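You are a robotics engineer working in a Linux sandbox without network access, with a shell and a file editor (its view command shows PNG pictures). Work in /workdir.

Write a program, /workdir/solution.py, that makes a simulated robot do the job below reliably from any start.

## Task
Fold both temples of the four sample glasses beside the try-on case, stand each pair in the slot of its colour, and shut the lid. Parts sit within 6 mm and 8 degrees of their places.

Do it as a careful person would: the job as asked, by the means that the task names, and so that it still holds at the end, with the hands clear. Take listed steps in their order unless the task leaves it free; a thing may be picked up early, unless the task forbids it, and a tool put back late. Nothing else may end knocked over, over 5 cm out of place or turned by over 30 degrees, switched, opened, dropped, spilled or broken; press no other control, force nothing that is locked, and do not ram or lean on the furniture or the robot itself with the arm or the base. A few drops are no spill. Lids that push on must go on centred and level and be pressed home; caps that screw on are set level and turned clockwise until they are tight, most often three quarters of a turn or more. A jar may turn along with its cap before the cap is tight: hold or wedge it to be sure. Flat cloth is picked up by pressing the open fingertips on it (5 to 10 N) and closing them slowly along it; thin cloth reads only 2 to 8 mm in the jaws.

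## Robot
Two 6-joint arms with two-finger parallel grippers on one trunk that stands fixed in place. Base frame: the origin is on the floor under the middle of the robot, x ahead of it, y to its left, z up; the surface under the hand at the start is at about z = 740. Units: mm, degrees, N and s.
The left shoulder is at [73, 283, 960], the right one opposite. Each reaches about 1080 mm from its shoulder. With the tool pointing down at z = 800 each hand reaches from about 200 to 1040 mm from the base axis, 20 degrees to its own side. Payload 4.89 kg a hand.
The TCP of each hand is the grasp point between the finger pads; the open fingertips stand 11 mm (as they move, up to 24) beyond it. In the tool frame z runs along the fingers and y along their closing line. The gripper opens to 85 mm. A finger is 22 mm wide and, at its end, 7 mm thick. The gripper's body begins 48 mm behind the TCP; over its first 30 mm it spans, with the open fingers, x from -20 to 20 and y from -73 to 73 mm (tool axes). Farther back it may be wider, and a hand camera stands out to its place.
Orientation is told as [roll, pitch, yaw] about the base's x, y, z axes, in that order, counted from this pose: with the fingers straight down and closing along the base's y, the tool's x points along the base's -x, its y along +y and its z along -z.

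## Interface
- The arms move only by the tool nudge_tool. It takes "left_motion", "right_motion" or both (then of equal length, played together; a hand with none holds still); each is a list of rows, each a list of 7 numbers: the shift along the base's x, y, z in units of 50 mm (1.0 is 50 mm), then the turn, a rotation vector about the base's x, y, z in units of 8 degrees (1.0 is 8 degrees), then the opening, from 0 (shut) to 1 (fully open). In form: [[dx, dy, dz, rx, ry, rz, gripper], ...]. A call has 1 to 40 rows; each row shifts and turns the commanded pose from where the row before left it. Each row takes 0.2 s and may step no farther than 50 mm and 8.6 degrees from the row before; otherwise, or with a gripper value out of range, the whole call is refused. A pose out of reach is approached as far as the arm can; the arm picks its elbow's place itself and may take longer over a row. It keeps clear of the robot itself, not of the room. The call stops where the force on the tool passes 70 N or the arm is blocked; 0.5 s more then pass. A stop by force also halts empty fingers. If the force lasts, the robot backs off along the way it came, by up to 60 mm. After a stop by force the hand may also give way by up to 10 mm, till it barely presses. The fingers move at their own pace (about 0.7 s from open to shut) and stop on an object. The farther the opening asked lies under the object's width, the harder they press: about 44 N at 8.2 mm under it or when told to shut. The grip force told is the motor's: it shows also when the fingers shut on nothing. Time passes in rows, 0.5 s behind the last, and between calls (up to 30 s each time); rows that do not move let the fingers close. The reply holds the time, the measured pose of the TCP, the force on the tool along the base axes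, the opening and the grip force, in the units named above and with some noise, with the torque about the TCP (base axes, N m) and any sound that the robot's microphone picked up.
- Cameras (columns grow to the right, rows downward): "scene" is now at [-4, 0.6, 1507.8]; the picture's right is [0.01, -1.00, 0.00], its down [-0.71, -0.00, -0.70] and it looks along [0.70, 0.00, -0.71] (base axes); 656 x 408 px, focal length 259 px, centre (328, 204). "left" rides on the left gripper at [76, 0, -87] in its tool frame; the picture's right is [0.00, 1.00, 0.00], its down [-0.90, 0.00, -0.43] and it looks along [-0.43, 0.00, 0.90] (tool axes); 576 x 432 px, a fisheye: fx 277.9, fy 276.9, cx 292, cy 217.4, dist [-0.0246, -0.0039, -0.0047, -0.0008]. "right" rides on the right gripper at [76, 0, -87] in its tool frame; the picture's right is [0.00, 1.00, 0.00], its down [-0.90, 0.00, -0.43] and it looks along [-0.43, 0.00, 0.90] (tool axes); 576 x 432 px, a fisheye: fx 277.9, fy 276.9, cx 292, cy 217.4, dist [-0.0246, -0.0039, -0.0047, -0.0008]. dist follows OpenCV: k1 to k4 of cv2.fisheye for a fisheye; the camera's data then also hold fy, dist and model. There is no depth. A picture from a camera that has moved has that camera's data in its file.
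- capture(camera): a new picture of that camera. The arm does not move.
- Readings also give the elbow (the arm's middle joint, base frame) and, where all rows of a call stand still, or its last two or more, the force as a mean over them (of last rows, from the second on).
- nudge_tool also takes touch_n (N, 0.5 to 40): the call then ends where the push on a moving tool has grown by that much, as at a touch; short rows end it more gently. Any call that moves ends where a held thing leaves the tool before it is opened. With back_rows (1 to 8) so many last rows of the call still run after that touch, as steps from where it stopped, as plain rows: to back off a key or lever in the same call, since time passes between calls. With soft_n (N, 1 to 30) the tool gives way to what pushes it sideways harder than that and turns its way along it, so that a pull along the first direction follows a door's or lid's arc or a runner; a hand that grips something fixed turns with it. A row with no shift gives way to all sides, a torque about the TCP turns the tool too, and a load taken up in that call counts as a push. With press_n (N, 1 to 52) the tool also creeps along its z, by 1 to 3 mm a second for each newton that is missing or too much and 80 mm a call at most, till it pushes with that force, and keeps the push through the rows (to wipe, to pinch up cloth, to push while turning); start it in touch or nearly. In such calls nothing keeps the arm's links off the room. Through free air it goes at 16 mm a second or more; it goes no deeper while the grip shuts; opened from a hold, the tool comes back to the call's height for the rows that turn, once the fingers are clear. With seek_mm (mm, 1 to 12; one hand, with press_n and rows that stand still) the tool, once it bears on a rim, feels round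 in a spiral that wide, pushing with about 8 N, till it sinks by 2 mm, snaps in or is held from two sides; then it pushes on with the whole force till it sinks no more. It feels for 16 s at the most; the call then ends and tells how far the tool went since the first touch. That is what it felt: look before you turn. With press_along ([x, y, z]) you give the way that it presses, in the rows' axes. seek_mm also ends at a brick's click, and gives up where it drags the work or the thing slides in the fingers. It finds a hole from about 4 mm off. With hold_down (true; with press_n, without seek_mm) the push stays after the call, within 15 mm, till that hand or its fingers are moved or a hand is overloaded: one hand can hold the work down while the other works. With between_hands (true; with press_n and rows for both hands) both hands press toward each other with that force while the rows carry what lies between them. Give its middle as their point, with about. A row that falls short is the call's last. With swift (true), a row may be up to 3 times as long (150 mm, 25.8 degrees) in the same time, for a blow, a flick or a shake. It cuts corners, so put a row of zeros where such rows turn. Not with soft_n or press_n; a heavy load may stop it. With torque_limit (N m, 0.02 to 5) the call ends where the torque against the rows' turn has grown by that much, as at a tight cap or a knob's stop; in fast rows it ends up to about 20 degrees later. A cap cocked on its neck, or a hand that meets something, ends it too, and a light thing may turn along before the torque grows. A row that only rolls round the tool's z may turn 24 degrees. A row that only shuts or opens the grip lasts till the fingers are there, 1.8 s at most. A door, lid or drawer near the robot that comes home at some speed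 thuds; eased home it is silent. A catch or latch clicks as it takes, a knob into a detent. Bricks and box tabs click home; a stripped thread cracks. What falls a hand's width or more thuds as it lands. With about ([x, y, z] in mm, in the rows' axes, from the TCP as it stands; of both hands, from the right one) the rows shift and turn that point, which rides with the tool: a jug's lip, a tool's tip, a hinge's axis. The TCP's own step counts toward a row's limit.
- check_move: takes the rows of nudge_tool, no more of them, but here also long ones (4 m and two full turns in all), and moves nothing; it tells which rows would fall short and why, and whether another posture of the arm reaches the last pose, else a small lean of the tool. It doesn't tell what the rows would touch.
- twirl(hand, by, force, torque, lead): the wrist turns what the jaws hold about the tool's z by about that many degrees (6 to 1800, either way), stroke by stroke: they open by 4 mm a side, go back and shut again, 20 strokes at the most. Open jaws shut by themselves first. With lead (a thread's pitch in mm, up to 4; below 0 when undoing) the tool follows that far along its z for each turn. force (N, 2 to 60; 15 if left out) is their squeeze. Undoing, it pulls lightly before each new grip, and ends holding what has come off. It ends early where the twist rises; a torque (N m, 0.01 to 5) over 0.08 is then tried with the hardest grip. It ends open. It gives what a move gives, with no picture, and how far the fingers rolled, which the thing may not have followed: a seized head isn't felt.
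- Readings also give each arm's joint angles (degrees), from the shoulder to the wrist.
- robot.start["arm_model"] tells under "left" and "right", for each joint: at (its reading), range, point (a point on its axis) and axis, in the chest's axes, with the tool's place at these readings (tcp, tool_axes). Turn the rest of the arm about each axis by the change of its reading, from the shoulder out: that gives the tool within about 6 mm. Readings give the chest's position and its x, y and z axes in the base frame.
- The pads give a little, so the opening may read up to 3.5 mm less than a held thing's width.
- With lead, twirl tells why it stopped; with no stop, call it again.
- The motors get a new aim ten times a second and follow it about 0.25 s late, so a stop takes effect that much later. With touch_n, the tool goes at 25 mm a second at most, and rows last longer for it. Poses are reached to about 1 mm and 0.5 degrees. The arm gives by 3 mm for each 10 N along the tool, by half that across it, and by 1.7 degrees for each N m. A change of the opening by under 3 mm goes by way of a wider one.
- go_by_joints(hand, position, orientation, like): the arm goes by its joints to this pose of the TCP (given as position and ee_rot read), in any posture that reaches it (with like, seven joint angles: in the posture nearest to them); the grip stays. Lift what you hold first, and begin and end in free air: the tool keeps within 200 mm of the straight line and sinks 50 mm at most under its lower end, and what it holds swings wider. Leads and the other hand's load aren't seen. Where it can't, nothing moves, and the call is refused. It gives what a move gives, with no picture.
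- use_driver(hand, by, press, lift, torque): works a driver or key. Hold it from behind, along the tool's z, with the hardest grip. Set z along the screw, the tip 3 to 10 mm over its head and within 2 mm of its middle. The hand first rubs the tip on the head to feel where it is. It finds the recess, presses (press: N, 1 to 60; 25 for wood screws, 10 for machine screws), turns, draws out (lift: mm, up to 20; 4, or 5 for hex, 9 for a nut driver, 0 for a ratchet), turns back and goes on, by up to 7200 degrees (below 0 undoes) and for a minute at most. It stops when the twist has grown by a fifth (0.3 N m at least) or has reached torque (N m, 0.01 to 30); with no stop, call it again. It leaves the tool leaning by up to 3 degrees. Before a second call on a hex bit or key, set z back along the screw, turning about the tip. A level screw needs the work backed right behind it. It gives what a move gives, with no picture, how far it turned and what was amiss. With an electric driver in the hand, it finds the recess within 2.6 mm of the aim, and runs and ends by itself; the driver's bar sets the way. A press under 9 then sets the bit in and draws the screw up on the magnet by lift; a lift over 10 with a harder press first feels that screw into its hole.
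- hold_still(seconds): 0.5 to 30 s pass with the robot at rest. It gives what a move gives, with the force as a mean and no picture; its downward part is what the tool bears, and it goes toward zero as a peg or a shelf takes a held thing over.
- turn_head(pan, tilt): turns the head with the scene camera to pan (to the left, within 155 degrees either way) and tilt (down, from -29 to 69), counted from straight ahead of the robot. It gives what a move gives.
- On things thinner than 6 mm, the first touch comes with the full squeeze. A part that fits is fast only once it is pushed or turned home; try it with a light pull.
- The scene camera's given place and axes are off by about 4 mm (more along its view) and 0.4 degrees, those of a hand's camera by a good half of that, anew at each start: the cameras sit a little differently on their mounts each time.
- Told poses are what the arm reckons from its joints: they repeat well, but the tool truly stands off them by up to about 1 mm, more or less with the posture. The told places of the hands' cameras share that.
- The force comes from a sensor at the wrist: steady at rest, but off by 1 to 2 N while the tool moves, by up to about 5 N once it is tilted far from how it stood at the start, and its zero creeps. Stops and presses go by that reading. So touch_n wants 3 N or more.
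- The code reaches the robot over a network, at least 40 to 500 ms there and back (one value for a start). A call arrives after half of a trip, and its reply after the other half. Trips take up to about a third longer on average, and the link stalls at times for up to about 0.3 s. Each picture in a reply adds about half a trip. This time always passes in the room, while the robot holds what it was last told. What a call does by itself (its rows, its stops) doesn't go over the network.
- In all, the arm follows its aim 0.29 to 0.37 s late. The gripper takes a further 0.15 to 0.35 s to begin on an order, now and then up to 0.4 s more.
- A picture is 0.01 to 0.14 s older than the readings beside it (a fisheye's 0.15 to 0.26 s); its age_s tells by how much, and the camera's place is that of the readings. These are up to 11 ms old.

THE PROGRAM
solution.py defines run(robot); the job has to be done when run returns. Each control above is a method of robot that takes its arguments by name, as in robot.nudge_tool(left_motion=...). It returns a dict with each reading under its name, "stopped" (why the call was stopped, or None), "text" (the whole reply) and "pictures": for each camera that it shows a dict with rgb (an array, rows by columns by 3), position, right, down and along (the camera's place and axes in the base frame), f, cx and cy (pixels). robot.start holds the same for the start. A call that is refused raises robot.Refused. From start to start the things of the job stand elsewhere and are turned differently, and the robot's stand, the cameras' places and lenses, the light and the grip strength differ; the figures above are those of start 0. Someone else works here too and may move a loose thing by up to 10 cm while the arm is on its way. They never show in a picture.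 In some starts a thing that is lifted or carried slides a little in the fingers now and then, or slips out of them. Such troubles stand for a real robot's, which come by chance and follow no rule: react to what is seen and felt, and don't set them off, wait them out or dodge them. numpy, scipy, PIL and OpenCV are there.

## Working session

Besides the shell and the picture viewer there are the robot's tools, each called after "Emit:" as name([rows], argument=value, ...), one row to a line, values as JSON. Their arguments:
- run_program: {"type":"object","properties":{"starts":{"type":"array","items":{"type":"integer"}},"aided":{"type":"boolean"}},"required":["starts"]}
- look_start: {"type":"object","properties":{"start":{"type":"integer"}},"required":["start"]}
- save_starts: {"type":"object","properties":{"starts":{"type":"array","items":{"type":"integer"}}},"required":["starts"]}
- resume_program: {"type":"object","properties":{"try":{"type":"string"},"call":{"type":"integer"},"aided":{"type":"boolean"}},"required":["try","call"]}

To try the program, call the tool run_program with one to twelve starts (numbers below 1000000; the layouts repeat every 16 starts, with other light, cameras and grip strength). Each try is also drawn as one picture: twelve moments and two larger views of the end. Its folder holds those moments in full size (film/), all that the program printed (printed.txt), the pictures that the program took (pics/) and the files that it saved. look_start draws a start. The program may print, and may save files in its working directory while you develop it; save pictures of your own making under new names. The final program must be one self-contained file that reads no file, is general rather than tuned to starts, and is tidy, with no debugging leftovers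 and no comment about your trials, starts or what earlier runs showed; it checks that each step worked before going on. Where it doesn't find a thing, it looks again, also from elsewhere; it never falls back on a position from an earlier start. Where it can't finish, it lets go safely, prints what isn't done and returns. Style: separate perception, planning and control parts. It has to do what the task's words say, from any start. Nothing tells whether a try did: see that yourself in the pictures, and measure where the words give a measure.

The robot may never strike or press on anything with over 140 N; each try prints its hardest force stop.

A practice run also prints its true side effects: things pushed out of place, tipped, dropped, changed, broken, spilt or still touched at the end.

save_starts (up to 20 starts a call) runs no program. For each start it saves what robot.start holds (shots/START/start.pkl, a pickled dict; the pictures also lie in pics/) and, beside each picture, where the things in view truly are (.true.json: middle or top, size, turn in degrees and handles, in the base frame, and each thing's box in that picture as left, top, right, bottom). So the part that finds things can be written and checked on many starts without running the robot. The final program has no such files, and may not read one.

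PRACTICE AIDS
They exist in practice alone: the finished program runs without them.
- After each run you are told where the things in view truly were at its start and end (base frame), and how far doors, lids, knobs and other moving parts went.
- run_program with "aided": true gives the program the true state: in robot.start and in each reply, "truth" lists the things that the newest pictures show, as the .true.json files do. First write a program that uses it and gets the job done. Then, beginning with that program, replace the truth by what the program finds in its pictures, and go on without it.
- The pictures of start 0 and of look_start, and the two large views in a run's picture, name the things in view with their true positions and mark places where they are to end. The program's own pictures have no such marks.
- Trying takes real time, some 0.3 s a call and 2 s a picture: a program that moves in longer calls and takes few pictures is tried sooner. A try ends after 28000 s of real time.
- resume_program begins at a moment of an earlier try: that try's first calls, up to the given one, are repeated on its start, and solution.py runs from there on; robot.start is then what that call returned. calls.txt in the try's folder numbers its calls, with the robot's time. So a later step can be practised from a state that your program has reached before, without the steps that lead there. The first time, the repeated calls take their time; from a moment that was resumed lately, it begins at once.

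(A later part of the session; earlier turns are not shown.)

```bash
cd /workdir && cat src/20_planning.py
```

```text
# ======================================================================================
# Planning
# ======================================================================================

ARM_BASE = np.array([60.0, 420.0, 960.0])       # of the left arm; the right one mirrors it
UPPER_ARM, FOREARM, LONGEST_SPAN = 424.0, 392.0, 807.0
WRIST_BEHIND_TCP, WRIST_LENGTH, WRIST_OFFSET, LARGEST_ROLL = 242.0, 100.0, 134.0, 171.0
PARKED = {hand: shift(450, OUTWARD[hand] * 430, 1030) @ TOOL_DOWN for hand in HANDS}

GRIP_OPENING, RELEASE_OPENING, RIM_WIDTH, TEMPLE_WIDTH = 28.0, 18.0, 8.3, 3.0
APPROACH_HEIGHT, LIFT_HEIGHT, HIGH_LIFT_HEIGHT, SLOT_APPROACH_HEIGHT = 70.0, 24.0, 64.0, 45.0
PUSH_TILT, PUSH_RISE = 30.0, 34.0
TRAVEL_MARGIN, WORK_MARGIN = 14.0, 4.0


def raised(pose, height):
    return shift(z=height) @ pose


def hand_balls(opening):
    """Balls (x, y, z, radius) that cover the hand, in the tool's frame."""
    gap = opening / 2
    balls = [(78, 0, -97, 24), (55, 0, -114, 21), (-48, 0, -90, 22), (-48, 0, -112, 22)]
    balls += [(0, 0, z, 44) for z in (-100, -130, -160, -200)]
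    for side in SIDES:
        balls += [(x, side * (gap + 3.75), 18, 6.5) for x in (-5.5, 5.5)]
        balls += [(x, side * (gap + 6), z, 8) for x in (-4.5, 4.5) for z in (9, -2)]
        balls += [(0, side * y, z, 16) for y, z in np.linspace((gap + 19, -22), (gap / 6 + 50, -70), 4)]
        balls += [(0, side * (gap + 6), -14, 15), (0, side * 14, -55, 24)]
    return np.array(balls, float)


class Limb:
    """An arm with its hand and the pair that this holds (given in the tool's frame)."""

    def __init__(self, hand, opening=0.0, load=None):
        self.hand, self.load = hand, load
        self.tool_balls = hand_balls(opening)
        if load:
            points = load.points(14.0)
            self.tool_balls = np.vstack([self.tool_balls, np.c_[points, np.full(len(points), 4.5)]])

    def posture(self, tools):
        """For each tool pose: the ends of the arm's links, and the reach to spare."""
        outward, up = OUTWARD[self.hand], np.array([0.0, 0.0, 1.0])
        base = ARM_BASE * (1, outward, 1)
        wrist = tools[:, :3, 3] - WRIST_BEHIND_TCP * tools[:, :3, 2]
        x, y, _ = (wrist - base).T
        swing = np.arctan2(y, x) + outward * np.arcsin(np.minimum(WRIST_OFFSET / np.hypot(x, y), 1))
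        ahead = np.c_[np.cos(swing), np.sin(swing), np.zeros(len(swing))]
        left = np.cross(up, ahead)
        link = np.cross(tools[:, :3, 2], left)
        link /= np.linalg.norm(link, axis=1, keepdims=True)
        joint = wrist - WRIST_LENGTH * link
        far, high = ((joint - base) * ahead).sum(1), joint[:, 2] - base[2]
        span = np.hypot(far, high)
        lift = np.arctan2(high, far) + np.arccos(
            np.clip((span ** 2 + UPPER_ARM ** 2 - FOREARM ** 2) / (2 * span * UPPER_ARM), -1, 1))
        elbow = base + UPPER_ARM * (np.cos(lift)[:, None] * ahead + np.sin(lift)[:, None] * up)
        inward = -outward * WRIST_OFFSET * left
        links = [(base + inward, elbow + inward, 66, 6), (elbow, joint - inward, 54, 7),
                 (joint - inward, joint, 54, 3), (joint - 25 * link, wrist, 54, 3),
                 (wrist - 25 * tools[:, :3, 2], wrist, 54, 2)]
        roll = np.degrees(np.arccos(np.clip(-(tools[:, :3, 0] * link).sum(1), -1, 1)))
        return links, np.minimum(LONGEST_SPAN - span, LARGEST_ROLL - roll)

    def reaches(self, tools):
        return self.posture(tools)[1] > WORK_MARGIN

    def balls(self, tools):
        """For each tool pose, the balls that cover the limb."""
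        centres = [self.tool_balls[:, :3] @ tools[:, :3, :3].transpose(0, 2, 1) + tools[:, None, :3, 3]]
        radii = list(self.tool_balls[:, 3])
        for start, end, radius, count in self.posture(tools)[0]:
            centres.append(np.linspace(start, end, count, axis=1))
            radii += [radius] * count
        centres = np.concatenate(centres, axis=1)
        return np.dstack([centres, np.broadcast_to(radii, centres.shape[:2])])


class Obstacles:
    """Boxes and, where one is given, a limb that stands still with its tool at a pose."""

    def __init__(self, boxes, limb=None, tool=None):
        self.axes = np.hstack([box.pose[:3, :3] for box in boxes]).astype(np.float32)
        self.middles = np.float32([box.corners().mean(0) @ box.pose[:3, :3] for box in boxes])
        self.halves = np.float32([np.subtract(box.high, box.low) / 2 for box in boxes])
        self.balls = limb.balls(tool[None])[0] if limb else None

    def distance(self, points):
        flat = points.reshape(-1, 3).astype(np.float32)
        beyond = np.abs((flat @ self.axes).reshape(len(flat), -1, 3) - self.middles) - self.halves
        x, y, z = np.moveaxis(beyond, 2, 0)
        outside = np.sqrt(np.maximum(x, 0) ** 2 + np.maximum(y, 0) ** 2 + np.maximum(z, 0) ** 2)
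        distance = (outside + np.minimum(np.maximum(np.maximum(x, y), z), 0)).min(1)
        if self.balls is not None:
            distance = np.minimum(distance, (cdist(flat, self.balls[:, :3]) - self.balls[:, 3]).min(1))
        return distance.reshape(points.shape[:-1])

    def clearance(self, limb, tools):
        """For each tool pose, the limb's least distance, or its reach to spare if that is less."""
        tools = np.asarray(tools)
        balls = limb.balls(tools)
        clearance = (self.distance(balls[..., :3]) - balls[..., 3]).min(1)
        return np.minimum(clearance, limb.posture(tools)[1])


@dataclass
class World:
    """What is known of the table, the case and the pairs that stand free or in their slots."""
    table: Table
    case: np.ndarray
    pairs: dict

    def room(self):
        """The table, the wall behind it, and the low and the tall things on either side."""
        front, back, right, left = self.table
        base = shift(z=TABLE_Z)
        boxes = [Box(base, (front, -2000, -700), (back, 2000, -5)), Box(base, (back, -2000, 0), (2000, 2000, 2000))]
        for low, high in ((-2000, right), (left, 2000)):
            boxes += [Box(base, (front, low, 0), (back, high, 65)), Box(base, (back - 210, low, 0), (back, high, 270))]
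        return boxes

    def boxes(self, without=None):
        return (self.room() + [tray_box(self.case), lid_box(self.case)]
                + [box for pair in self.pairs.values() if pair.colour != without for box in pair.boxes()])


def find_route(limb, start, goal, obstacles):
    """Tool poses that lead from start to goal clear of the obstacles, or None."""
    ends = np.array([start, goal])
    clear_at_ends = obstacles.clearance(limb, ends)
    if clear_at_ends[1] < -3:
        return None

    def is_clear(tools):
        away = cdist(tools[:, :3, 3], ends[:, :3, 3])
        needed = np.minimum((clear_at_ends - 1 + 0.12 * away).min(1), TRAVEL_MARGIN)
        return obstacles.clearance(limb, tools) >= needed

    def is_way_clear(first, second):
        distance, angle = gap_between(first, second)
        return is_clear(blend(first, second, np.linspace(0, 1, int(distance / 12 + angle / 5) + 2))).all()

    if is_way_clear(start, goal):
        return [goal]
    stops = stops_between(start, goal)
    stops = np.concatenate([ends, stops[is_clear(stops)]])
    turns = Rotation.from_matrix(stops[:, :3, :3]).as_quat()
    lengths = (cdist(stops[:, :3, 3], stops[:, :3, 3])
               + 2.5 * np.degrees(np.arccos(np.clip(np.abs(turns @ turns.T), 0, 1))))
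    toll = np.maximum(stops[:, 2, 3] - ends[:, 2, 3].max(), 0) / (80 if limb.load else 2000)
    costs = lengths * (1 + toll[:, None] + toll) + 30
    queue, before = [(0.0, 0.0, 0, 0)], {}
    for _ in range(6000):
        if not queue:
            break
        _, cost, stop, previous = heapq.heappop(queue)
        if stop in before or stop != 0 and not is_way_clear(stops[previous], stops[stop]):
            continue
        before[stop] = previous
        if stop == 1:
            route = [1]
            while before[route[0]] != 0:
                route.insert(0, before[route[0]])
            return list(stops[route])
        for following in set(range(len(stops))) - set(before):
            total = cost + costs[stop, following]
            heapq.heappush(queue, (total + lengths[following, 1], total, following, stop))
    return None


def stops_between(start, goal):
    """Poses at which a route may turn: over its two ends, and scattered between them."""
    random = np.random.default_rng(0)
    stops = [raised(pose, height) for pose in (start, goal) for height in (20, 40, 70, 110, 170, 250)]
    stops += [pose @ shift(z=-depth) for pose in (start, goal) for depth in (40, 100)]
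    level = max(start[2, 3], goal[2, 3])
    for pose in blend(start, goal, np.clip(random.uniform(-0.2, 1.2, 160), 0, 1)):
        x, y = pose[:2, 3] + random.normal(0, random.choice([50, 130]), 2)
        height = level + random.exponential(random.choice([25, 100]))
        swing = random.choice([0, 0, 180, -yaw_of(pose @ TOOL_DOWN)])
        stops.append(shift(x, y, height) @ turn(z=swing) @ shift(*-pose[:3, 3]) @ pose)
    return np.array(stops)


@dataclass(frozen=True)
class Grip:
    tool: np.ndarray            # within the pair
    width: float
    cost: float

    def seat(self, case, colour):
        """The pair's place in its slot, with the hand pointing toward the lid."""
        return seat_in(case, colour, reverse=self.tool[1, 1] < 0)


def rim_grip(facing, lens, tilt):
    """On top of a rim, pointing along the front; the fingertips end above the walls of a slot."""
    x, slope = 36.0 * lens, np.radians(tilt)
    depth = (11.5 - FINGER_HALF_WIDTH * abs(np.sin(slope))) / np.cos(slope)
    heading = (0 if facing > 0 else 180) + lens * LENS_SLOPE
    tool = fingertips_at((x, front_depth(x) + 0.7, 34.5), heading, tilt) @ shift(z=depth)
    return Grip(tool, RIM_WIDTH, 12 * abs(tilt - 20) + 250 * (lens == facing))


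def temple_grips(pair):
    """On a temple that stands open; they serve to fetch a pair out of a tight place."""
    grips, (outward, along, _) = [], np.transpose(TEMPLE_LINE)
    for side, radius, facing, tilt in itertools.product(SIDES, (30, 55, 80, 95), SIDES, (-22, 0, 22)):
        if pair.fold_of(side) < 30:
            x, y, _ = apply(hinge_frame(side, pair.fold_of(side)), (np.interp(radius, along, outward), radius, 0))
            height = 2.0 + FINGER_HALF_WIDTH * abs(np.sin(np.radians(tilt)))
            tool = fingertips_at((x, y, height), side * pair.fold_of(side) + 90 * facing, tilt)
            grips.append(Grip(tool, TEMPLE_WIDTH, 350 + 2 * radius + 4 * abs(tilt)))
    return grips


RIM_GRIPS = sorted((rim_grip(facing, lens, tilt) for facing in SIDES for lens in SIDES
                    for tilt in (-12, 0, 10, 20, 30)), key=lambda grip: grip.cost)


@dataclass(frozen=True)
class Push:
    """How the shut fingers of the free hand push the temples; poses are within the pair."""
    heading: float

    def against(self, side, fold, gap=0.0):
        """The fingers lie against the outside of a temple that is folded so far."""
        hinge, tool = hinge_frame(side, fold), pointing(self.heading, PUSH_TILT)
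        along, across, _ = np.abs(hinge[:3, 0] @ turn(z=self.heading)[:3, :3])
        bulk = FINGER_HALF_WIDTH / np.cos(np.radians(PUSH_TILT)) * along + FINGER_THICKNESS * across
        radius = np.interp(fold, (20, 75), (100, 70))       # far out while the holding hand is near
        contact = apply(hinge, (TEMPLE_OUTSIDE + bulk + gap, radius, 4.0))
        return shift(*contact) @ tool @ shift(z=12.0 - FINGERTIP)

    def stroke(self, side, start, end):
        """Down beside a temple and round its hinge."""
        beside = self.against(side, start, gap=10.0)
        folds = np.linspace(start, end, int(abs(end - start) / 6) + 2)
        return [raised(beside, PUSH_RISE), beside] + [self.against(side, fold) for fold in folds]

    def retreat(self, side):
        away = self.against(side, FOLDED, gap=14.0)
        return [away, raised(away, PUSH_RISE)]

    def lookout(self):
        return fingertips_at((0, 10, 15), self.heading, PUSH_TILT) @ shift(z=-115)

    def cost(self):
        return 3 * abs(abs(self.heading - 270) - 40)

    @cached_property
    def key_poses(self):
        poses = [self.lookout()]
        for side in SIDES:
            poses += self.stroke(side, 0, 0)[:2] + [self.against(side, fold) for fold in (25, 50, 75)]
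        return np.array(poses + self.retreat(1))


PUSHES = [Push(270 + side * angle) for angle in (5, 25, 40, 55, 70) for side in SIDES]


@dataclass(frozen=True)
class Plan:
    """How a pair is taken and where it is folded. With no push it is only set down there."""
    hand: str
    grip: Grip
    station: np.ndarray
    push: Push = None
    cost: float = 0.0


def obstacles_for(hand, world, without=None):
    """What a hand has to keep clear of while the other one is parked."""
    return Obstacles(world.boxes(without), Limb(OTHER[hand]), PARKED[OTHER[hand]])


def carrying(hand, pair, grip):
    return Limb(hand, grip.width, replace(pair, pose=inverse(grip.tool)))


def twist_cost(hand, tools):
    """A hand is best pointed ahead or toward the other one: then the arms don't cross."""
    heading = OUTWARD[hand] * np.degrees(np.arctan2(-tools[..., 0, 1], tools[..., 1, 1]))
    return 2.5 * np.maximum(heading, 0) + 1.5 * np.maximum(-heading - 110, 0)


def travel_cost(tools, end):
    cosines = (np.einsum("nij,ij->n", tools[:, :3, :3], end[:3, :3]) - 1) / 2
    return (0.6 * np.linalg.norm(tools[:, :3, 3] - end[:3, 3], axis=1)
            + 0.5 * np.degrees(np.arccos(np.clip(cosines, -1, 1))))


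def can_pick(obstacles, pose, hand, grip):
    way = [raised(pose @ grip.tool, height) for height in np.linspace(0, APPROACH_HEIGHT, 5)]
    return obstacles.clearance(Limb(hand, GRIP_OPENING), way).min() > WORK_MARGIN


def pickups(world, pair, grips):
    """The hands and grips that can take a pair, each with its cost; the cheapest first."""
    found = []
    for hand in HANDS:
        obstacles = obstacles_for(hand, world, without=pair.colour)
        found += [(grip.cost + 0.3 * twist_cost(hand, pair.pose @ grip.tool)
                   + 0.3 * abs(pair.pose[1, 3] - OUTWARD[hand] * ARM_BASE[1]), hand, grip)
                  for grip in grips if can_pick(obstacles, pair.pose, hand, grip)]
    return sorted(found, key=lambda pickup: pickup[0])


def spots_on_table(world, colour):
    """Poses for an open pair all over the table, and how far each is from the nearest thing."""
    front, back, right, left = world.table
    xs, ys = np.arange(front + 20, back, 25), np.arange(right + 20, left, 25)
    x, y, yaw = (values.ravel() for values in np.meshgrid(xs, ys, np.arange(-180, 180, 15)))
    poses = np.tile(shift(z=TABLE_Z), (len(x), 1, 1))
    poses[:, :3, :3] = Rotation.from_euler("z", yaw[:, None], degrees=True).as_matrix()
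    poses[:, 0, 3], poses[:, 1, 3] = x, y
    outline = np.array([(x, y, 15, 1) for x in (-72, -25, 25, 72) for y in (-5, 45, 95, 145)])
    points = (outline @ poses.transpose(0, 2, 1))[..., :3]
    on_it = (points[..., 0].min(1) > front + 20) & (points[..., 0].max(1) < back - 60)
    return poses[on_it], Obstacles(world.boxes(without=colour)[1:]).distance(points[on_it]).min(1)


def hands_apart(grip, push):
    """The least distance between the holding hand and the pushing one."""
    holding, pushing = hand_balls(grip.width), hand_balls(0.0)
    return min((cdist(apply(grip.tool, holding[:, :3]), apply(pose, pushing[:, :3]))
                - holding[:, 3:] - pushing[:, 3]).min() for pose in push.key_poses)


def plan_folding(world, pair, hand, grip, spots):
    """The cheapest place and way of pushing for this grip, low over bare table if that can be."""
    poses, free = spots
    stations = np.concatenate([raised(poses[free > 20], LIFT_HEIGHT), raised(poses, HIGH_LIFT_HEIGHT)])
    tools, seated = stations @ grip.tool, grip.seat(world.case, pair.colour) @ grip.tool
    holder, pusher = carrying(hand, pair, grip), Limb(OTHER[hand])
    if Obstacles([lid_box(world.case)]).clearance(Limb(hand), [seated]).min() < TRAVEL_MARGIN:
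        return None
    costs = (np.r_[np.zeros((free > 20).sum()), np.where(free > 20, 250, 700)] + twist_cost(hand, tools)
             + travel_cost(tools, pair.pose @ grip.tool) + travel_cost(tools, seated))
    options = []
    for push in PUSHES:
        apart = hands_apart(grip, push)
        within = np.flatnonzero(holder.reaches(tools) & (apart > WORK_MARGIN))
        for pose in push.key_poses:
            within = within[pusher.reaches(stations[within] @ pose)]
        totals = (costs[within] + twist_cost(pusher.hand, stations[within] @ push.lookout())
                  + push.cost() + 12 * max(16 - apart, 0))
        options += [Plan(hand, grip, stations[i], push, total) for i, total in zip(within, totals)]
    boxes = world.boxes(without=pair.colour)
    room, best = Obstacles(boxes), None
    for plan in sorted(options, key=lambda option: option.cost)[:5000]:
        if best and plan.cost > best.cost:
            break
        tool, strokes = plan.station @ grip.tool, plan.station @ plan.push.key_poses
        if room.clearance(pusher, strokes[[2, 7]]).min() < WORK_MARGIN:
            continue
        clearance = min(room.clearance(holder, [tool]).min(),
                        Obstacles(boxes, Limb(hand, grip.width), tool).clearance(pusher, strokes).min())
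        plan = replace(plan, cost=plan.cost + 25 * max(9 - clearance, 0))
        if clearance > WORK_MARGIN and (not best or plan.cost < best.cost):
            best = plan
    return best


def has_routes(world, pair, plan):
    """Whether the hands can get to all the poses of a plan."""
    hand, other, grip = plan.hand, OTHER[plan.hand], plan.grip
    pick, station = pair.pose @ grip.tool, plan.station @ grip.tool
    holder, room = carrying(hand, pair, grip), obstacles_for(hand, world, without=pair.colour)
    trips = [(Limb(hand, GRIP_OPENING), PARKED[hand], raised(pick, APPROACH_HEIGHT), obstacles_for(hand, world)),
             (holder, raised(pick, LIFT_HEIGHT), station, room)]
    if plan.push:
        over_slot = raised(grip.seat(world.case, pair.colour) @ grip.tool, SLOT_APPROACH_HEIGHT)
        trips += [(carrying(hand, replace(pair, folds=(FOLDED, FOLDED)), grip), station, over_slot, room),
                  (Limb(other), PARKED[other], plan.station @ plan.push.lookout(),
                   Obstacles(world.boxes(without=pair.colour), holder, station))]
    return all(find_route(*trip) for trip in trips)


def plan_storing(world, pair):
    """Choose the hand, the grip and the place for folding a pair; gives a Plan or None."""
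    spots, best = spots_on_table(world, pair.colour), None
    for cost, hand, grip in pickups(world, pair, RIM_GRIPS):
        if best and cost + 350 > best.cost:
            break
        plan = plan_folding(world, pair, hand, grip, spots)
        if plan and (not best or plan.cost + cost < best.cost) and has_routes(world, pair, plan):
            best = replace(plan, cost=plan.cost + cost)
    return best


def plan_shifting(world, pair):
    """Plan to set a pair down where it can be taken with a better grip; gives a Plan or None."""
    poses, free = spots_on_table(world, pair.colour)
    poses = poses[free > 25]
    room = {hand: obstacles_for(hand, world, without=pair.colour) for hand in HANDS}
    for _, hand, grip in pickups(world, pair, RIM_GRIPS + temple_grips(pair))[:8]:
        costs = travel_cost(poses @ grip.tool, pair.pose @ grip.tool) + 0.4 * poses[:, 0, 3]
        spots = (pose for pose in poses[np.argsort(costs)] if can_pick(room[hand], pose, hand, grip)
                 and any(can_pick(room[taker], pose, taker, best) for taker in HANDS for best in RIM_GRIPS[:2]))
        for pose in itertools.islice(spots, 0, 40, 10):
            plan = Plan(hand, grip, raised(pose, LIFT_HEIGHT))
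            if has_routes(world, pair, plan):
                return plan
    return None


def resting_places(world, pair):
    """Free places on the table for a pair that is in a hand, the nearest first."""
    poses, free = spots_on_table(world, pair.colour)
    below = on_table(*pair.pose[:2, 3], yaw_of(pair.pose))
    poses = poses[free > 20]
    places = list(poses[np.argsort(travel_cost(poses, below))][:200:10])
    if Obstacles(world.boxes(without=pair.colour)[1:]).distance(replace(pair, pose=below).points(10)).min() > 12:
        places.insert(0, below)
    return places


def survey_poses(case, hand):
    """High poses from which a hand's camera sees its side of the table: near and far."""
    x, y = case[0, 3], case[1, 3] + OUTWARD[hand] * 220
    return [shift(min(x - 40, 720), y, 1010) @ TOOL_DOWN,
            shift(min(x + 200, 850), y, 1010) @ pointing(-OUTWARD[hand] * 20, 0)]


def side_views(case, y, hand):
    """Poses from which a hand's camera looks across the slots at a point over one; best first."""
    target = apply(case, (0, y, 45))
    for slant, distance in itertools.product((85, 65, 105, 45, -60, -85), (270, 320)):
        tool = pointing(yaw_of(case) - OUTWARD[hand] * slant, 30)
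        seen_at = apply(tool, np.add(CAMERA_IN_TOOL, distance * np.array([-0.26, 0, 0.97])))
        yield shift(*(target - seen_at)) @ tool


def lid_stroke(case, y, tilt):
    """Shut fingers dip behind the top edge of the lid and draw it over till it falls."""
    def hooked(angle, gap=0.0):
        edge = apply(lid_frame(case, angle), (-LID_LENGTH, y, LID_THICKNESS))
        return shift(*edge) @ pointing(yaw_of(case), tilt) @ shift(-FINGER_HALF_WIDTH - gap, 0, 16 - FINGERTIP)

    behind = hooked(LID_OPEN, gap=14)
    return [raised(behind, 45), behind] + [hooked(angle) for angle in np.arange(LID_OPEN, 44, -4)]


def plan_lid(world):
    """The hand and the stroke that shut the lid, or None."""
    hands = sorted(HANDS, key=lambda hand: -OUTWARD[hand] * world.case[1, 3])
    for tilt, hand, y in itertools.product((10, 20, 30, 40), hands, (45, -45, 80, -80)):
        stroke = lid_stroke(world.case, OUTWARD[hand] * y, tilt)
        if Obstacles(world.room()).clearance(Limb(hand), stroke).min() > TRAVEL_MARGIN:
            return hand, stroke
    return None
```

```bash
cd /workdir && cat src/30_control.py src/40_job.py dev/log.py dev/an.py
```

```text
# ======================================================================================
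# Control
# ======================================================================================

ROW_SHIFT, ROW_TURN, ROWS_PER_CALL = 50.0, 8.0, 40

# Paces, as the longest shift and turn of one row.
FREE, LADEN, NEAR, CREEP = (40.0, 8.0), (18.0, 5.0), (8.0, 3.0), (0.5, 1.0)


class Trouble(Exception):
    """A step didn't work out."""


class Arms:
    """Moves the hands along poses, works the grippers and takes the pictures."""

    def __init__(self, robot):
        self.robot, self.readings = robot, robot.start
        self.asked_opening = dict.fromkeys(HANDS, FULL_OPENING)
        self.calibrations = dict.fromkeys((*HANDS, "scene"), Calibration())

    def tool(self, hand):
        roll, pitch, yaw = self.readings[f"{hand}_ee_rot"]
        return shift(*self.readings[f"{hand}_position"]) @ turn(z=yaw) @ turn(y=pitch) @ turn(x=roll) @ TOOL_DOWN

    def opening(self, hand):
        return self.readings[f"{hand}_opening"]

    def send(self, hand, poses, pace, **options):
        """Go through the poses; gives the reason if the hand was stopped on the way."""
        rows, here = [], self.tool(hand)
        for pose in poses:
            count = max(1, int(np.ceil(max(np.divide(gap_between(here, pose), pace)))))
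            step = np.r_[(pose - here)[:3, 3] / ROW_SHIFT, rotation_between(here, pose) / ROW_TURN] / count
            rows += [[*step.tolist(), self.asked_opening[hand] / FULL_OPENING]] * count
            here = pose
        for first in range(0, len(rows), ROWS_PER_CALL):
            try:
                self.readings = self.robot.nudge_tool(**{f"{hand}_motion": rows[first:first + ROWS_PER_CALL]},
                                                      **options)
            except self.robot.Refused as refusal:
                raise Trouble(f"a move of the {hand} hand was refused: {refusal}") from refusal
            if self.readings["stopped"]:
                return self.readings["stopped"]
        return None

    def move(self, hand, poses, pace):
        """Go through the poses, coming to rest at each."""
        stopped = self.send(hand, [pose for pose in poses for _ in range(2)], pace)
        distance, angle = gap_between(self.tool(hand), poses[-1])
        if stopped or distance > 6 or angle > 4:
            raise Trouble(f"the {hand} hand didn't arrive: {stopped or 'it fell short'}")

    def feel(self, hand, poses, pace, force):
        """Go through the poses till the hand meets this force; tells whether it did."""
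        return bool(self.send(hand, poses, pace, touch_n=force))

    def set_fingers(self, hand, opening):
        if opening != self.asked_opening[hand]:
            self.asked_opening[hand] = opening
            self.send(hand, [self.tool(hand)] * 2, NEAR)

    def capture(self, camera):
        return self.robot.capture(camera=camera)["pictures"][camera]

    def look(self, camera):
        return View(self.capture(camera), self.calibrations[camera])


# ======================================================================================
# The job
# ======================================================================================

ROUNDS = 14


class Job:
    def __init__(self, robot):
        self.arms = Arms(robot)
        self.world = None
        self.stored = set()
        self.lid_is_shut = False
        self.holder = None              # the hand that holds a pair
        self.held = None                # that pair, in the frame of its tool

    def run(self):
        self.first_survey()
        for _ in range(ROUNDS):
            try:
                if self.stored == set(COLOURS):
                    self.shut_lid()
                    return
                self.handle_next_pair()
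            except Trouble as trouble:
                print(f"Trying again: {trouble}.")
                self.let_go()
            if self.stored != set(COLOURS):
                self.survey()

    # ---- Looking

    def first_survey(self):
        """Find the case, calibrate the hands' cameras and find everything else with them."""
        arms = self.arms
        case = search_case(View(arms.robot.start["pictures"]["scene"]))
        views = []
        for hand in HANDS:
            pictures = [arms.robot.start["pictures"][hand]]
            for pose in survey_poses(case, hand)[::-1]:
                arms.move(hand, [pose], FREE)
                pictures.append(arms.capture(hand))
            offset = camera_offset(pictures, arms.tool(hand), arms.opening(hand)) or Calibration.offset
            gains = colour_gains([View(picture) for picture in pictures[1:]], case)
            arms.calibrations[hand] = Calibration(offset, gains)
            views += [View(picture, arms.calibrations[hand]) for picture in pictures[1:]]
        self.world = World(measure_table(views, case), case, {})
        self.update_case(views[1::2])
        self.update_pairs(views)

    def survey(self):
        """Look the table over again, from farther out too if a pair is missing."""
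        views = []
        for far in (0, 1):
            for hand in HANDS:
                self.travel(hand, survey_poses(self.world.case, hand)[far], FULL_OPENING)
                views.append(self.arms.look(hand))
            if not far:
                self.update_case(views)
            if self.update_pairs(views):
                return

    def update_case(self, views):
        fits = [fit for fit in (fit_case(view, self.world.case) for view in views) if fit is not None]
        if not fits:
            raise Trouble("the case isn't to be seen")
        self.world.case = blend(fits[0], fits[-1], [0.5])[0]

    def update_pairs(self, views):
        """Locate the pairs that aren't stored yet; tells whether all were found."""
        pairs, missing = self.world.pairs, False
        for colour in set(COLOURS) - self.stored:
            found = locate_pair(pairs.get(colour, Pair(colour, on_table(0, 0, 0))), views, self.world.case)
            if found:
                pairs[colour] = found
            missing |= not found
        return not missing

    def held_pair(self):
        return replace(self.held, pose=self.arms.tool(self.holder) @ self.held.pose)

    def measure_held(self, views):
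        """Measure how the held pair lies in the fingers and how far it is folded."""
        pair = self.held_pair()
        sightings = [Sighting(view, pair.colour, self.world.case) for view in views]
        pair = fit_pair(search_folds(fit_pair(pair, sightings, HELD), sightings), sightings, HELD, (6, 4, 3, 3))
        if score_of(pair, sightings) < 0.55:
            raise Trouble(f"the {pair.colour} pair doesn't lie in the fingers as it should")
        pose = inverse(self.arms.tool(self.holder)) @ pair.pose
        has_slid = np.any(np.greater(gap_between(self.held.pose, pose), (5, 4)))
        self.held = replace(pair, pose=pose if has_slid else self.held.pose)

    # ---- Moving

    def limb(self, hand):
        return Limb(hand, self.arms.opening(hand), self.held if hand == self.holder else None)

    def obstacles(self, hand):
        other = OTHER[hand]
        return Obstacles(self.world.boxes(without=self.held.colour if self.held else None),
                         self.limb(other), self.arms.tool(other))

    def travel(self, hand, goal, opening=None):
        """Take a hand to a pose by a clear route; an empty one sets its fingers at the start or end."""
        if opening is not None and opening < self.arms.opening(hand):
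            self.arms.set_fingers(hand, opening)
        route = find_route(self.limb(hand), self.arms.tool(hand), goal, self.obstacles(hand))
        if not route:
            raise Trouble(f"there is no clear way for the {hand} hand")
        self.arms.move(hand, route, LADEN if hand == self.holder else FREE)
        if opening is not None:
            self.arms.set_fingers(hand, opening)

    def carry_to(self, pose):
        """Bring the held pair to a pose."""
        self.travel(self.holder, pose @ inverse(self.held.pose))
        self.check_hold()

    def check_hold(self):
        if self.arms.opening(self.holder) < 1.0:
            raise Trouble(f"the {self.held.colour} pair isn't in the fingers")

    def release(self):
        """Open the fingers a little and draw them up."""
        hand, pair = self.holder, self.held_pair()
        self.world.pairs[pair.colour] = pair
        self.holder = self.held = None
        self.arms.set_fingers(hand, RELEASE_OPENING)
        self.arms.move(hand, [raised(self.arms.tool(hand), 45)], NEAR)

    def let_go(self):
        """Stand a pair that is still held on the table, and open the fingers."""
        if not self.holder:
            return
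        if self.arms.opening(self.holder) >= 1.0:
            self.travel(OTHER[self.holder], PARKED[OTHER[self.holder]])
            for place in resting_places(self.world, self.held_pair()):
                try:
                    self.carry_to(raised(place, LIFT_HEIGHT))
                    return self.set_down()
                except Trouble:
                    continue
        self.release()

    # ---- The pairs

    def handle_next_pair(self):
        """Store the nearest pair that can be stored, or else fetch one out of a tight place."""
        waiting = sorted((pair for pair in self.world.pairs.values() if pair.colour not in self.stored),
                         key=lambda pair: pair.pose[0, 3])
        for planner, pair in itertools.product((plan_storing, plan_shifting), waiting):
            plan = planner(self.world, pair)
            if plan:
                break
        else:
            raise Trouble("no pair is within reach")
        self.travel(OTHER[plan.hand], PARKED[OTHER[plan.hand]], 0.0)
        self.pick(pair, plan.hand, plan.grip)
        self.carry_to(plan.station)
        if plan.push:
            self.fold(plan)
            self.store(plan.grip)
        else:
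            self.set_down()

    def pick(self, pair, hand, grip):
        arms = self.arms
        self.travel(hand, raised(pair.pose @ grip.tool, APPROACH_HEIGHT), GRIP_OPENING)
        seen = locate_pair(pair, [arms.look(hand)], self.world.case)
        if not seen or np.any(np.greater(gap_between(pair.pose, seen.pose), (10, 6))):
            raise Trouble(f"the {pair.colour} pair is no longer where it was")
        tool = seen.pose @ grip.tool
        arms.move(hand, [raised(tool, 40)], NEAR)
        if arms.feel(hand, [tool], NEAR, 5.0) and arms.tool(hand)[2, 3] > tool[2, 3] + 2:
            arms.move(hand, [raised(tool, APPROACH_HEIGHT)], NEAR)
            raise Trouble(f"the fingers met something over the {pair.colour} pair")
        arms.set_fingers(hand, 0.0)
        self.holder, self.held = hand, replace(seen, pose=inverse(grip.tool))
        if abs(arms.opening(hand) - grip.width) > 2.2:
            raise Trouble(f"the fingers missed the {pair.colour} pair")
        arms.move(hand, [raised(tool, LIFT_HEIGHT)], NEAR)
        self.check_hold()

    def set_down(self):
        """Stand the held pair on the table under it."""
        pose = self.held_pair().pose
        self.arms.feel(self.holder, [on_table(*pose[:2, 3], yaw_of(pose), -1) @ inverse(self.held.pose)], NEAR, 3.0)
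        self.release()

    def fold(self, plan):
        """Push the temples home with the other hand, the one far from the grip first."""
        pusher, push = OTHER[self.holder], plan.push
        far = -int(np.sign(plan.grip.tool[0, 3]))
        for _ in range(6):
            self.travel(pusher, plan.station @ push.lookout())
            self.measure_held([self.arms.look(hand) for hand in HANDS])
            self.carry_to(plan.station)
            inner = max(SIDES, key=lambda side: self.held.fold_of(side) + 2 * (side == far))
            if min(self.held.folds) > 81:
                self.travel(pusher, PARKED[pusher])
                return
            if self.held.fold_of(inner) < 85 and self.held.fold_of(-inner) < 30:
                self.push_temple(pusher, push, inner, FOLDED)
            else:
                self.push_temple(pusher, push, -inner, FOLDED_OVER)
        raise Trouble(f"the temples of the {self.held.colour} pair don't fold")

    def push_temple(self, pusher, push, side, home):
        arms, pose = self.arms, self.held_pair().pose
        stroke = pose @ np.array(push.stroke(side, min(self.held.fold_of(side), home - 4), home - 4))
        self.travel(pusher, stroke[0])
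        if not arms.feel(pusher, stroke[1:], NEAR, 5.0):
            arms.feel(pusher, [pose @ push.against(side, home, gap=-2.0)], CREEP, 3.0)
            self.held = self.held.folded(side, home)
        arms.move(pusher, list(pose @ np.array(push.retreat(side))), NEAR)
        self.check_hold()

    def watch_slot(self, hand, y):
        """Bring a hand to where its camera looks across the slots."""
        for pose in side_views(self.world.case, y, hand):
            if self.obstacles(hand).clearance(self.limb(hand), [pose, raised(pose, 40)]).min() > TRAVEL_MARGIN:
                return self.travel(hand, pose)
        raise Trouble(f"the {hand} hand can't look into the case")

    def store(self, grip):
        """Lower the folded pair into its slot, watched from the side by the other hand."""
        arms, hand, watcher, colour = self.arms, self.holder, OTHER[self.holder], self.held.colour
        self.carry_to(raised(grip.seat(self.world.case, colour), SLOT_APPROACH_HEIGHT))
        self.watch_slot(watcher, SLOT_Y[colour])
        for _ in range(4):
            self.update_case([arms.look(hand)])
            self.measure_held([arms.look(watcher)])
            seat = grip.seat(self.world.case, colour)
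            over, entered, seated = (pose @ inverse(self.held.pose) for pose in (
                raised(seat, SLOT_APPROACH_HEIGHT), raised(seat, 12), raised(seat @ shift(y=2), -3)))
            arms.move(hand, [raised(over, -15)], NEAR)
            if not arms.feel(hand, [entered], NEAR, 4.0):
                arms.feel(hand, [seated], (1.5, 1), 3.0)
            self.check_hold()
            if self.held_pair().pose[2, 3] < seat[2, 3] + 4:
                break
            arms.move(hand, [over], NEAR)
        else:
            raise Trouble(f"the {colour} pair doesn't go into its slot")
        self.release()
        self.stored.add(colour)
        arms.look(watcher)

    # ---- The lid

    def shut_lid(self):
        arms = self.arms
        hand, stroke = plan_lid(self.world)
        self.travel(OTHER[hand], PARKED[OTHER[hand]], 0.0)
        self.travel(hand, stroke[0], 0.0)
        arms.feel(hand, stroke[1:], NEAR, 12.0)
        arms.move(hand, [raised(arms.tool(hand), 30)], NEAR)
        top = fingertips_at(apply(self.world.case, (-50, 0, CASE_HEIGHT + LID_THICKNESS)), yaw_of(self.world.case), 0)
        arms.move(hand, [raised(top, 110)], LADEN)
        arms.look(hand)
        arms.move(hand, [raised(top, 15)], LADEN)
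        arms.feel(hand, [raised(top, -5)], (1.5, 1), 8.0)
        self.lid_is_shut = arms.tool(hand)[2, 3] < top[2, 3] + 4
        arms.move(hand, [raised(top, 200)], LADEN)


def run(robot):
    Job(robot).run()


# ---------------- development logging ----------------
import pickle, time, traceback, functools
LOG=open('log.txt','w'); TRUTH={}; DEV={'n':0,'clock':0,'calls':0}
def log(*a): LOG.write(f"[{DEV['clock']:.0f}s c{DEV['calls']}] "+' '.join(str(x) for x in a)+'\n'); LOG.flush()
def r1(x): return np.round(np.asarray(x,float),1).tolist()
def pstr(p): return f"{r1(p.pose[:3,3])} yaw {yaw_of(p.pose):.1f} lean {lean_of(p.pose):.1f} folds {r1(p.folds)}"
def true_pair(T,colour):
    t={x['name'].split()[1]:x for x in T or [] if x['name'].startswith(colour) and 'temple' in x['name']}
    if not t: return None
    k=list(t)[0]; z=np.array(t[k]['axis'],float)*(1 if k=='right' else -1); z/=np.linalg.norm(z)
    G=[x for x in T if x['name']=='sample glasses']
    if not G: return None
    g=min(G,key=lambda x:abs(np.linalg.norm(np.array(x['centre'])-t[k]['pivot'])-68.7))
    if abs(np.linalg.norm(np.array(g['centre'])-t[k]['pivot'])-68.7)>3: return None
    x=(np.array(t['right']['pivot'],float)-t['left']['pivot']) if len(t)==2 else turn(z=g['yaw'])[:3,0]
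    x=x-z*(x@z); x/=np.linalg.norm(x); P=np.eye(4); P[:3,:3]=np.c_[x,np.cross(z,x),z]; P[:3,3]=np.array(g['centre'])-18.3*z
    return Pair(colour,P,tuple(t[s]['now'] if s in t else 0 for s in('left','right')))
def rel6(a,b):
    d=inverse(a)@b; return np.r_[d[:3,3],Rotation.from_matrix(d[:3,:3]).as_rotvec(degrees=True)].round(1)
def truth_of(p):
    t=true_pair(TRUTH.get('t'),p.colour)
    return f"| true {rel6(p.pose,t.pose).tolist()} {t.folds}" if t else ''
def case_truth(c):
    G=[t for t in TRUTH.get('t') or [] if t['name']=='try-on case']
    return f"| true d {r1((np.array(G[0]['centre'])-c[:3,3])@c[:3,:2])} dyaw {wrap(G[0]['yaw']+90-yaw_of(c)):.1f}" if G else ''
def true_case():
    G=[t for t in TRUTH.get('t') or [] if t['name']=='try-on case']
    return on_table(*G[0]['centre'][:2],G[0]['yaw']+90) if G else None
class Spy:
    def __init__(s,r): s.r=r; s.start=r.start; s.Refused=r.Refused; TRUTH['t']=r.start.get('truth')
    def __getattr__(s,k):
        f=getattr(s.r,k)
        def g(**a):
            r=f(**a); DEV['calls']+=1; DEV['clock']=r.get('clock',DEV['clock'])
            if r.get('truth') is not None: TRUTH['t']=r['truth']
            if k=='capture':
                job=DEV['job']
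                pickle.dump(dict(picture=r['pictures'][a['camera']],camera=a['camera'],truth=r.get('truth'),readings={k:v for k,v in job.arms.readings.items() if k not in('pictures','text','truth')},
                    cal=(job.arms.calibrations[a['camera']].offset,job.arms.calibrations[a['camera']].gains),case=job.world.case if job.world else None,holder=job.holder,
                    held=(job.held.colour,job.held_pair().pose,job.held.folds) if job.held else None,pairs={c:(p.pose,p.folds) for c,p in job.world.pairs.items()} if job.world else {}),open(f"cap{DEV['calls']:03d}.pkl",'wb'))
            elif k=='nudge_tool':
                h='left' if 'left_motion' in a else 'right'
                heard=r['text'].split('heard')[1][:60].strip() if 'heard' in r['text'] else ''
                st=r['stopped'] or ''; st='TOUCH '+st[11:18] if 'as was asked' in st else st[:200]
                if st or heard: log('   .',h,r[h+'_position'],'F',r[h+'_wrist_force'],'o',r[h+'_opening'],st,heard)
                job=DEV['job']
                if job.holder and abs(r[job.holder+'_opening']-job.arms.opening(job.holder))>0.5: log('   OPENING',job.holder,job.arms.opening(job.holder),'->',r[job.holder+'_opening'],r[job.holder+'_grasp_force'],pstr(job.held_pair()),'rows',len(a[h+'_motion']),h,r['text'][-80:].replace('\n',' '))
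            return r
        return g
def hook(cls,name,after=None,before=None):
    f=getattr(cls,name)
    def g(s,*a,**k):
        if before: before(s,*a,**k)
        r=f(s,*a,**k)
        if after: after(s,r,*a,**k)
        return r
    setattr(cls,name,g)
def wrapf(name,after):
    f=globals()[name]
    def g(*a,**k):
        t=time.process_time(); r=f(*a,**k); after(r,time.process_time()-t,*a,**k); return r
    globals()[name]=g
hook(Job,'__init__',lambda s,r,*a:DEV.update(job=s))
hook(Job,'first_survey',lambda s,r:log('table',r1(s.world.table),{h:(r1(c.offset),np.round(c.gains,2).tolist()) for h,c in s.arms.calibrations.items() if h!='scene'}))
hook(Job,'update_case',lambda s,r,*a:log('case',r1(s.world.case[:2,3]),round(yaw_of(s.world.case),1),case_truth(s.world.case)))
hook(Job,'measure_held',lambda s,r,*a:log('held',pstr(s.held_pair()),truth_of(s.held_pair())))
hook(Job,'pick',lambda s,r,*a:log('picked, opening',s.arms.opening(s.holder)))
hook(Job,'store',lambda s,r,*a:log('STORED',[(c,rel6(true_case(),t.pose).tolist()) for c in s.stored for t in [true_pair(TRUTH.get('t'),c)] if t and true_case() is not None]))
hook(Job,'release',before=lambda s,*a:log('release',pstr(s.held_pair())))
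wrapf('locate_pair',lambda r,t,g,V,c:(r is None or len(V)!=2 or gap_between(g.pose,r.pose)[0]>4) and log('locate',g.colour,r and pstr(r),r and r1(100*np.array(match_of(r,[Sighting(v,g.colour,c) for v in V]))),r and truth_of(r),f'{t:.1f}s'))
for n in('plan_storing','plan_shifting'):
    wrapf(n,lambda p,t,w,pair,n=n:log(n,pair.colour,p and f"{p.hand} grip {r1(p.grip.tool[:3,3])} st {r1(p.station[:3,3])} yaw {yaw_of(p.station):.0f} push {p.push and p.push.heading} cost {p.cost:.0f}",f'{t:.1f}s'))
_print=print
def print(*a): _print(*a); log('PRINT',*a)
_run=run
def run(robot):
    try: _run(Spy(robot))
    except Exception: log(traceback.format_exc()); _print(traceback.format_exc()[-600:])
    j=DEV['job']; log('END',j.stored,j.lid_is_shut,f'cpu {time.process_time():.0f}')
import sys,glob,pickle,time,json,os
sys.path.insert(0,'/workdir')
src=''.join(open(f).read() for f in sorted(glob.glob('/workdir/src/[012]*.py')))
exec(compile(src,'src','exec'))
def save(f,im): cv2.imwrite(f,np.ascontiguousarray(np.clip(im,0,255).astype(np.uint8)[:,:,::-1]))
def tool_of(r,h): return shift(*r[h+'_position'])@turn(z=r[h+'_ee_rot'][2])@turn(y=r[h+'_ee_rot'][1])@turn(x=r[h+'_ee_rot'][0])@TOOL_DOWN
def load(f):
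    d=pickle.load(open(f,'rb')); d['view']=View(d['picture'],Calibration(*d['cal'])); d['n']=os.path.basename(f)[3:-4]; return d
def caps(run): return [load(f) for f in sorted(glob.glob(f'/workdir/runs/{run}/cap*.pkl'))]
def true_pair(T,colour):
    t={x['name'].split()[1]:x for x in T or [] if x['name'].startswith(colour) and 'temple' in x['name']}
    if not t: return None
    k=list(t)[0]; z=np.array(t[k]['axis'],float)*(1 if k=='right' else -1); z/=np.linalg.norm(z)
    G=[x for x in T if x['name']=='sample glasses']
    if not G: return None
    g=min(G,key=lambda x:abs(np.linalg.norm(np.array(x['centre'])-t[k]['pivot'])-68.7))
    if abs(np.linalg.norm(np.array(g['centre'])-t[k]['pivot'])-68.7)>3: return None
    x=(np.array(t['right']['pivot'],float)-t['left']['pivot']) if len(t)==2 else turn(z=g['yaw'])[:3,0]
    x=x-z*(x@z); x/=np.linalg.norm(x); P=np.eye(4); P[:3,:3]=np.c_[x,np.cross(z,x),z]; P[:3,3]=np.array(g['centre'])-18.3*z
    return Pair(colour,P,tuple(t[s]['now'] if s in t else 0 for s in('left','right')))
def rel6(a,b):
    d=inverse(a)@b; return np.r_[d[:3,3],Rotation.from_matrix(d[:3,:3]).as_rotvec(degrees=True)].round(1)
def overlay(v,pairs,col=((0,255,0),(255,0,255))):
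    im=np.clip(v.rgb,0,255).astype(np.uint8).copy()
    for p,c in zip(pairs,col):
        if p is not None:
            for u in v.project(p.points(4)).round().astype(int): cv2.circle(im,tuple(map(int,u)),0,c)
    return im
```

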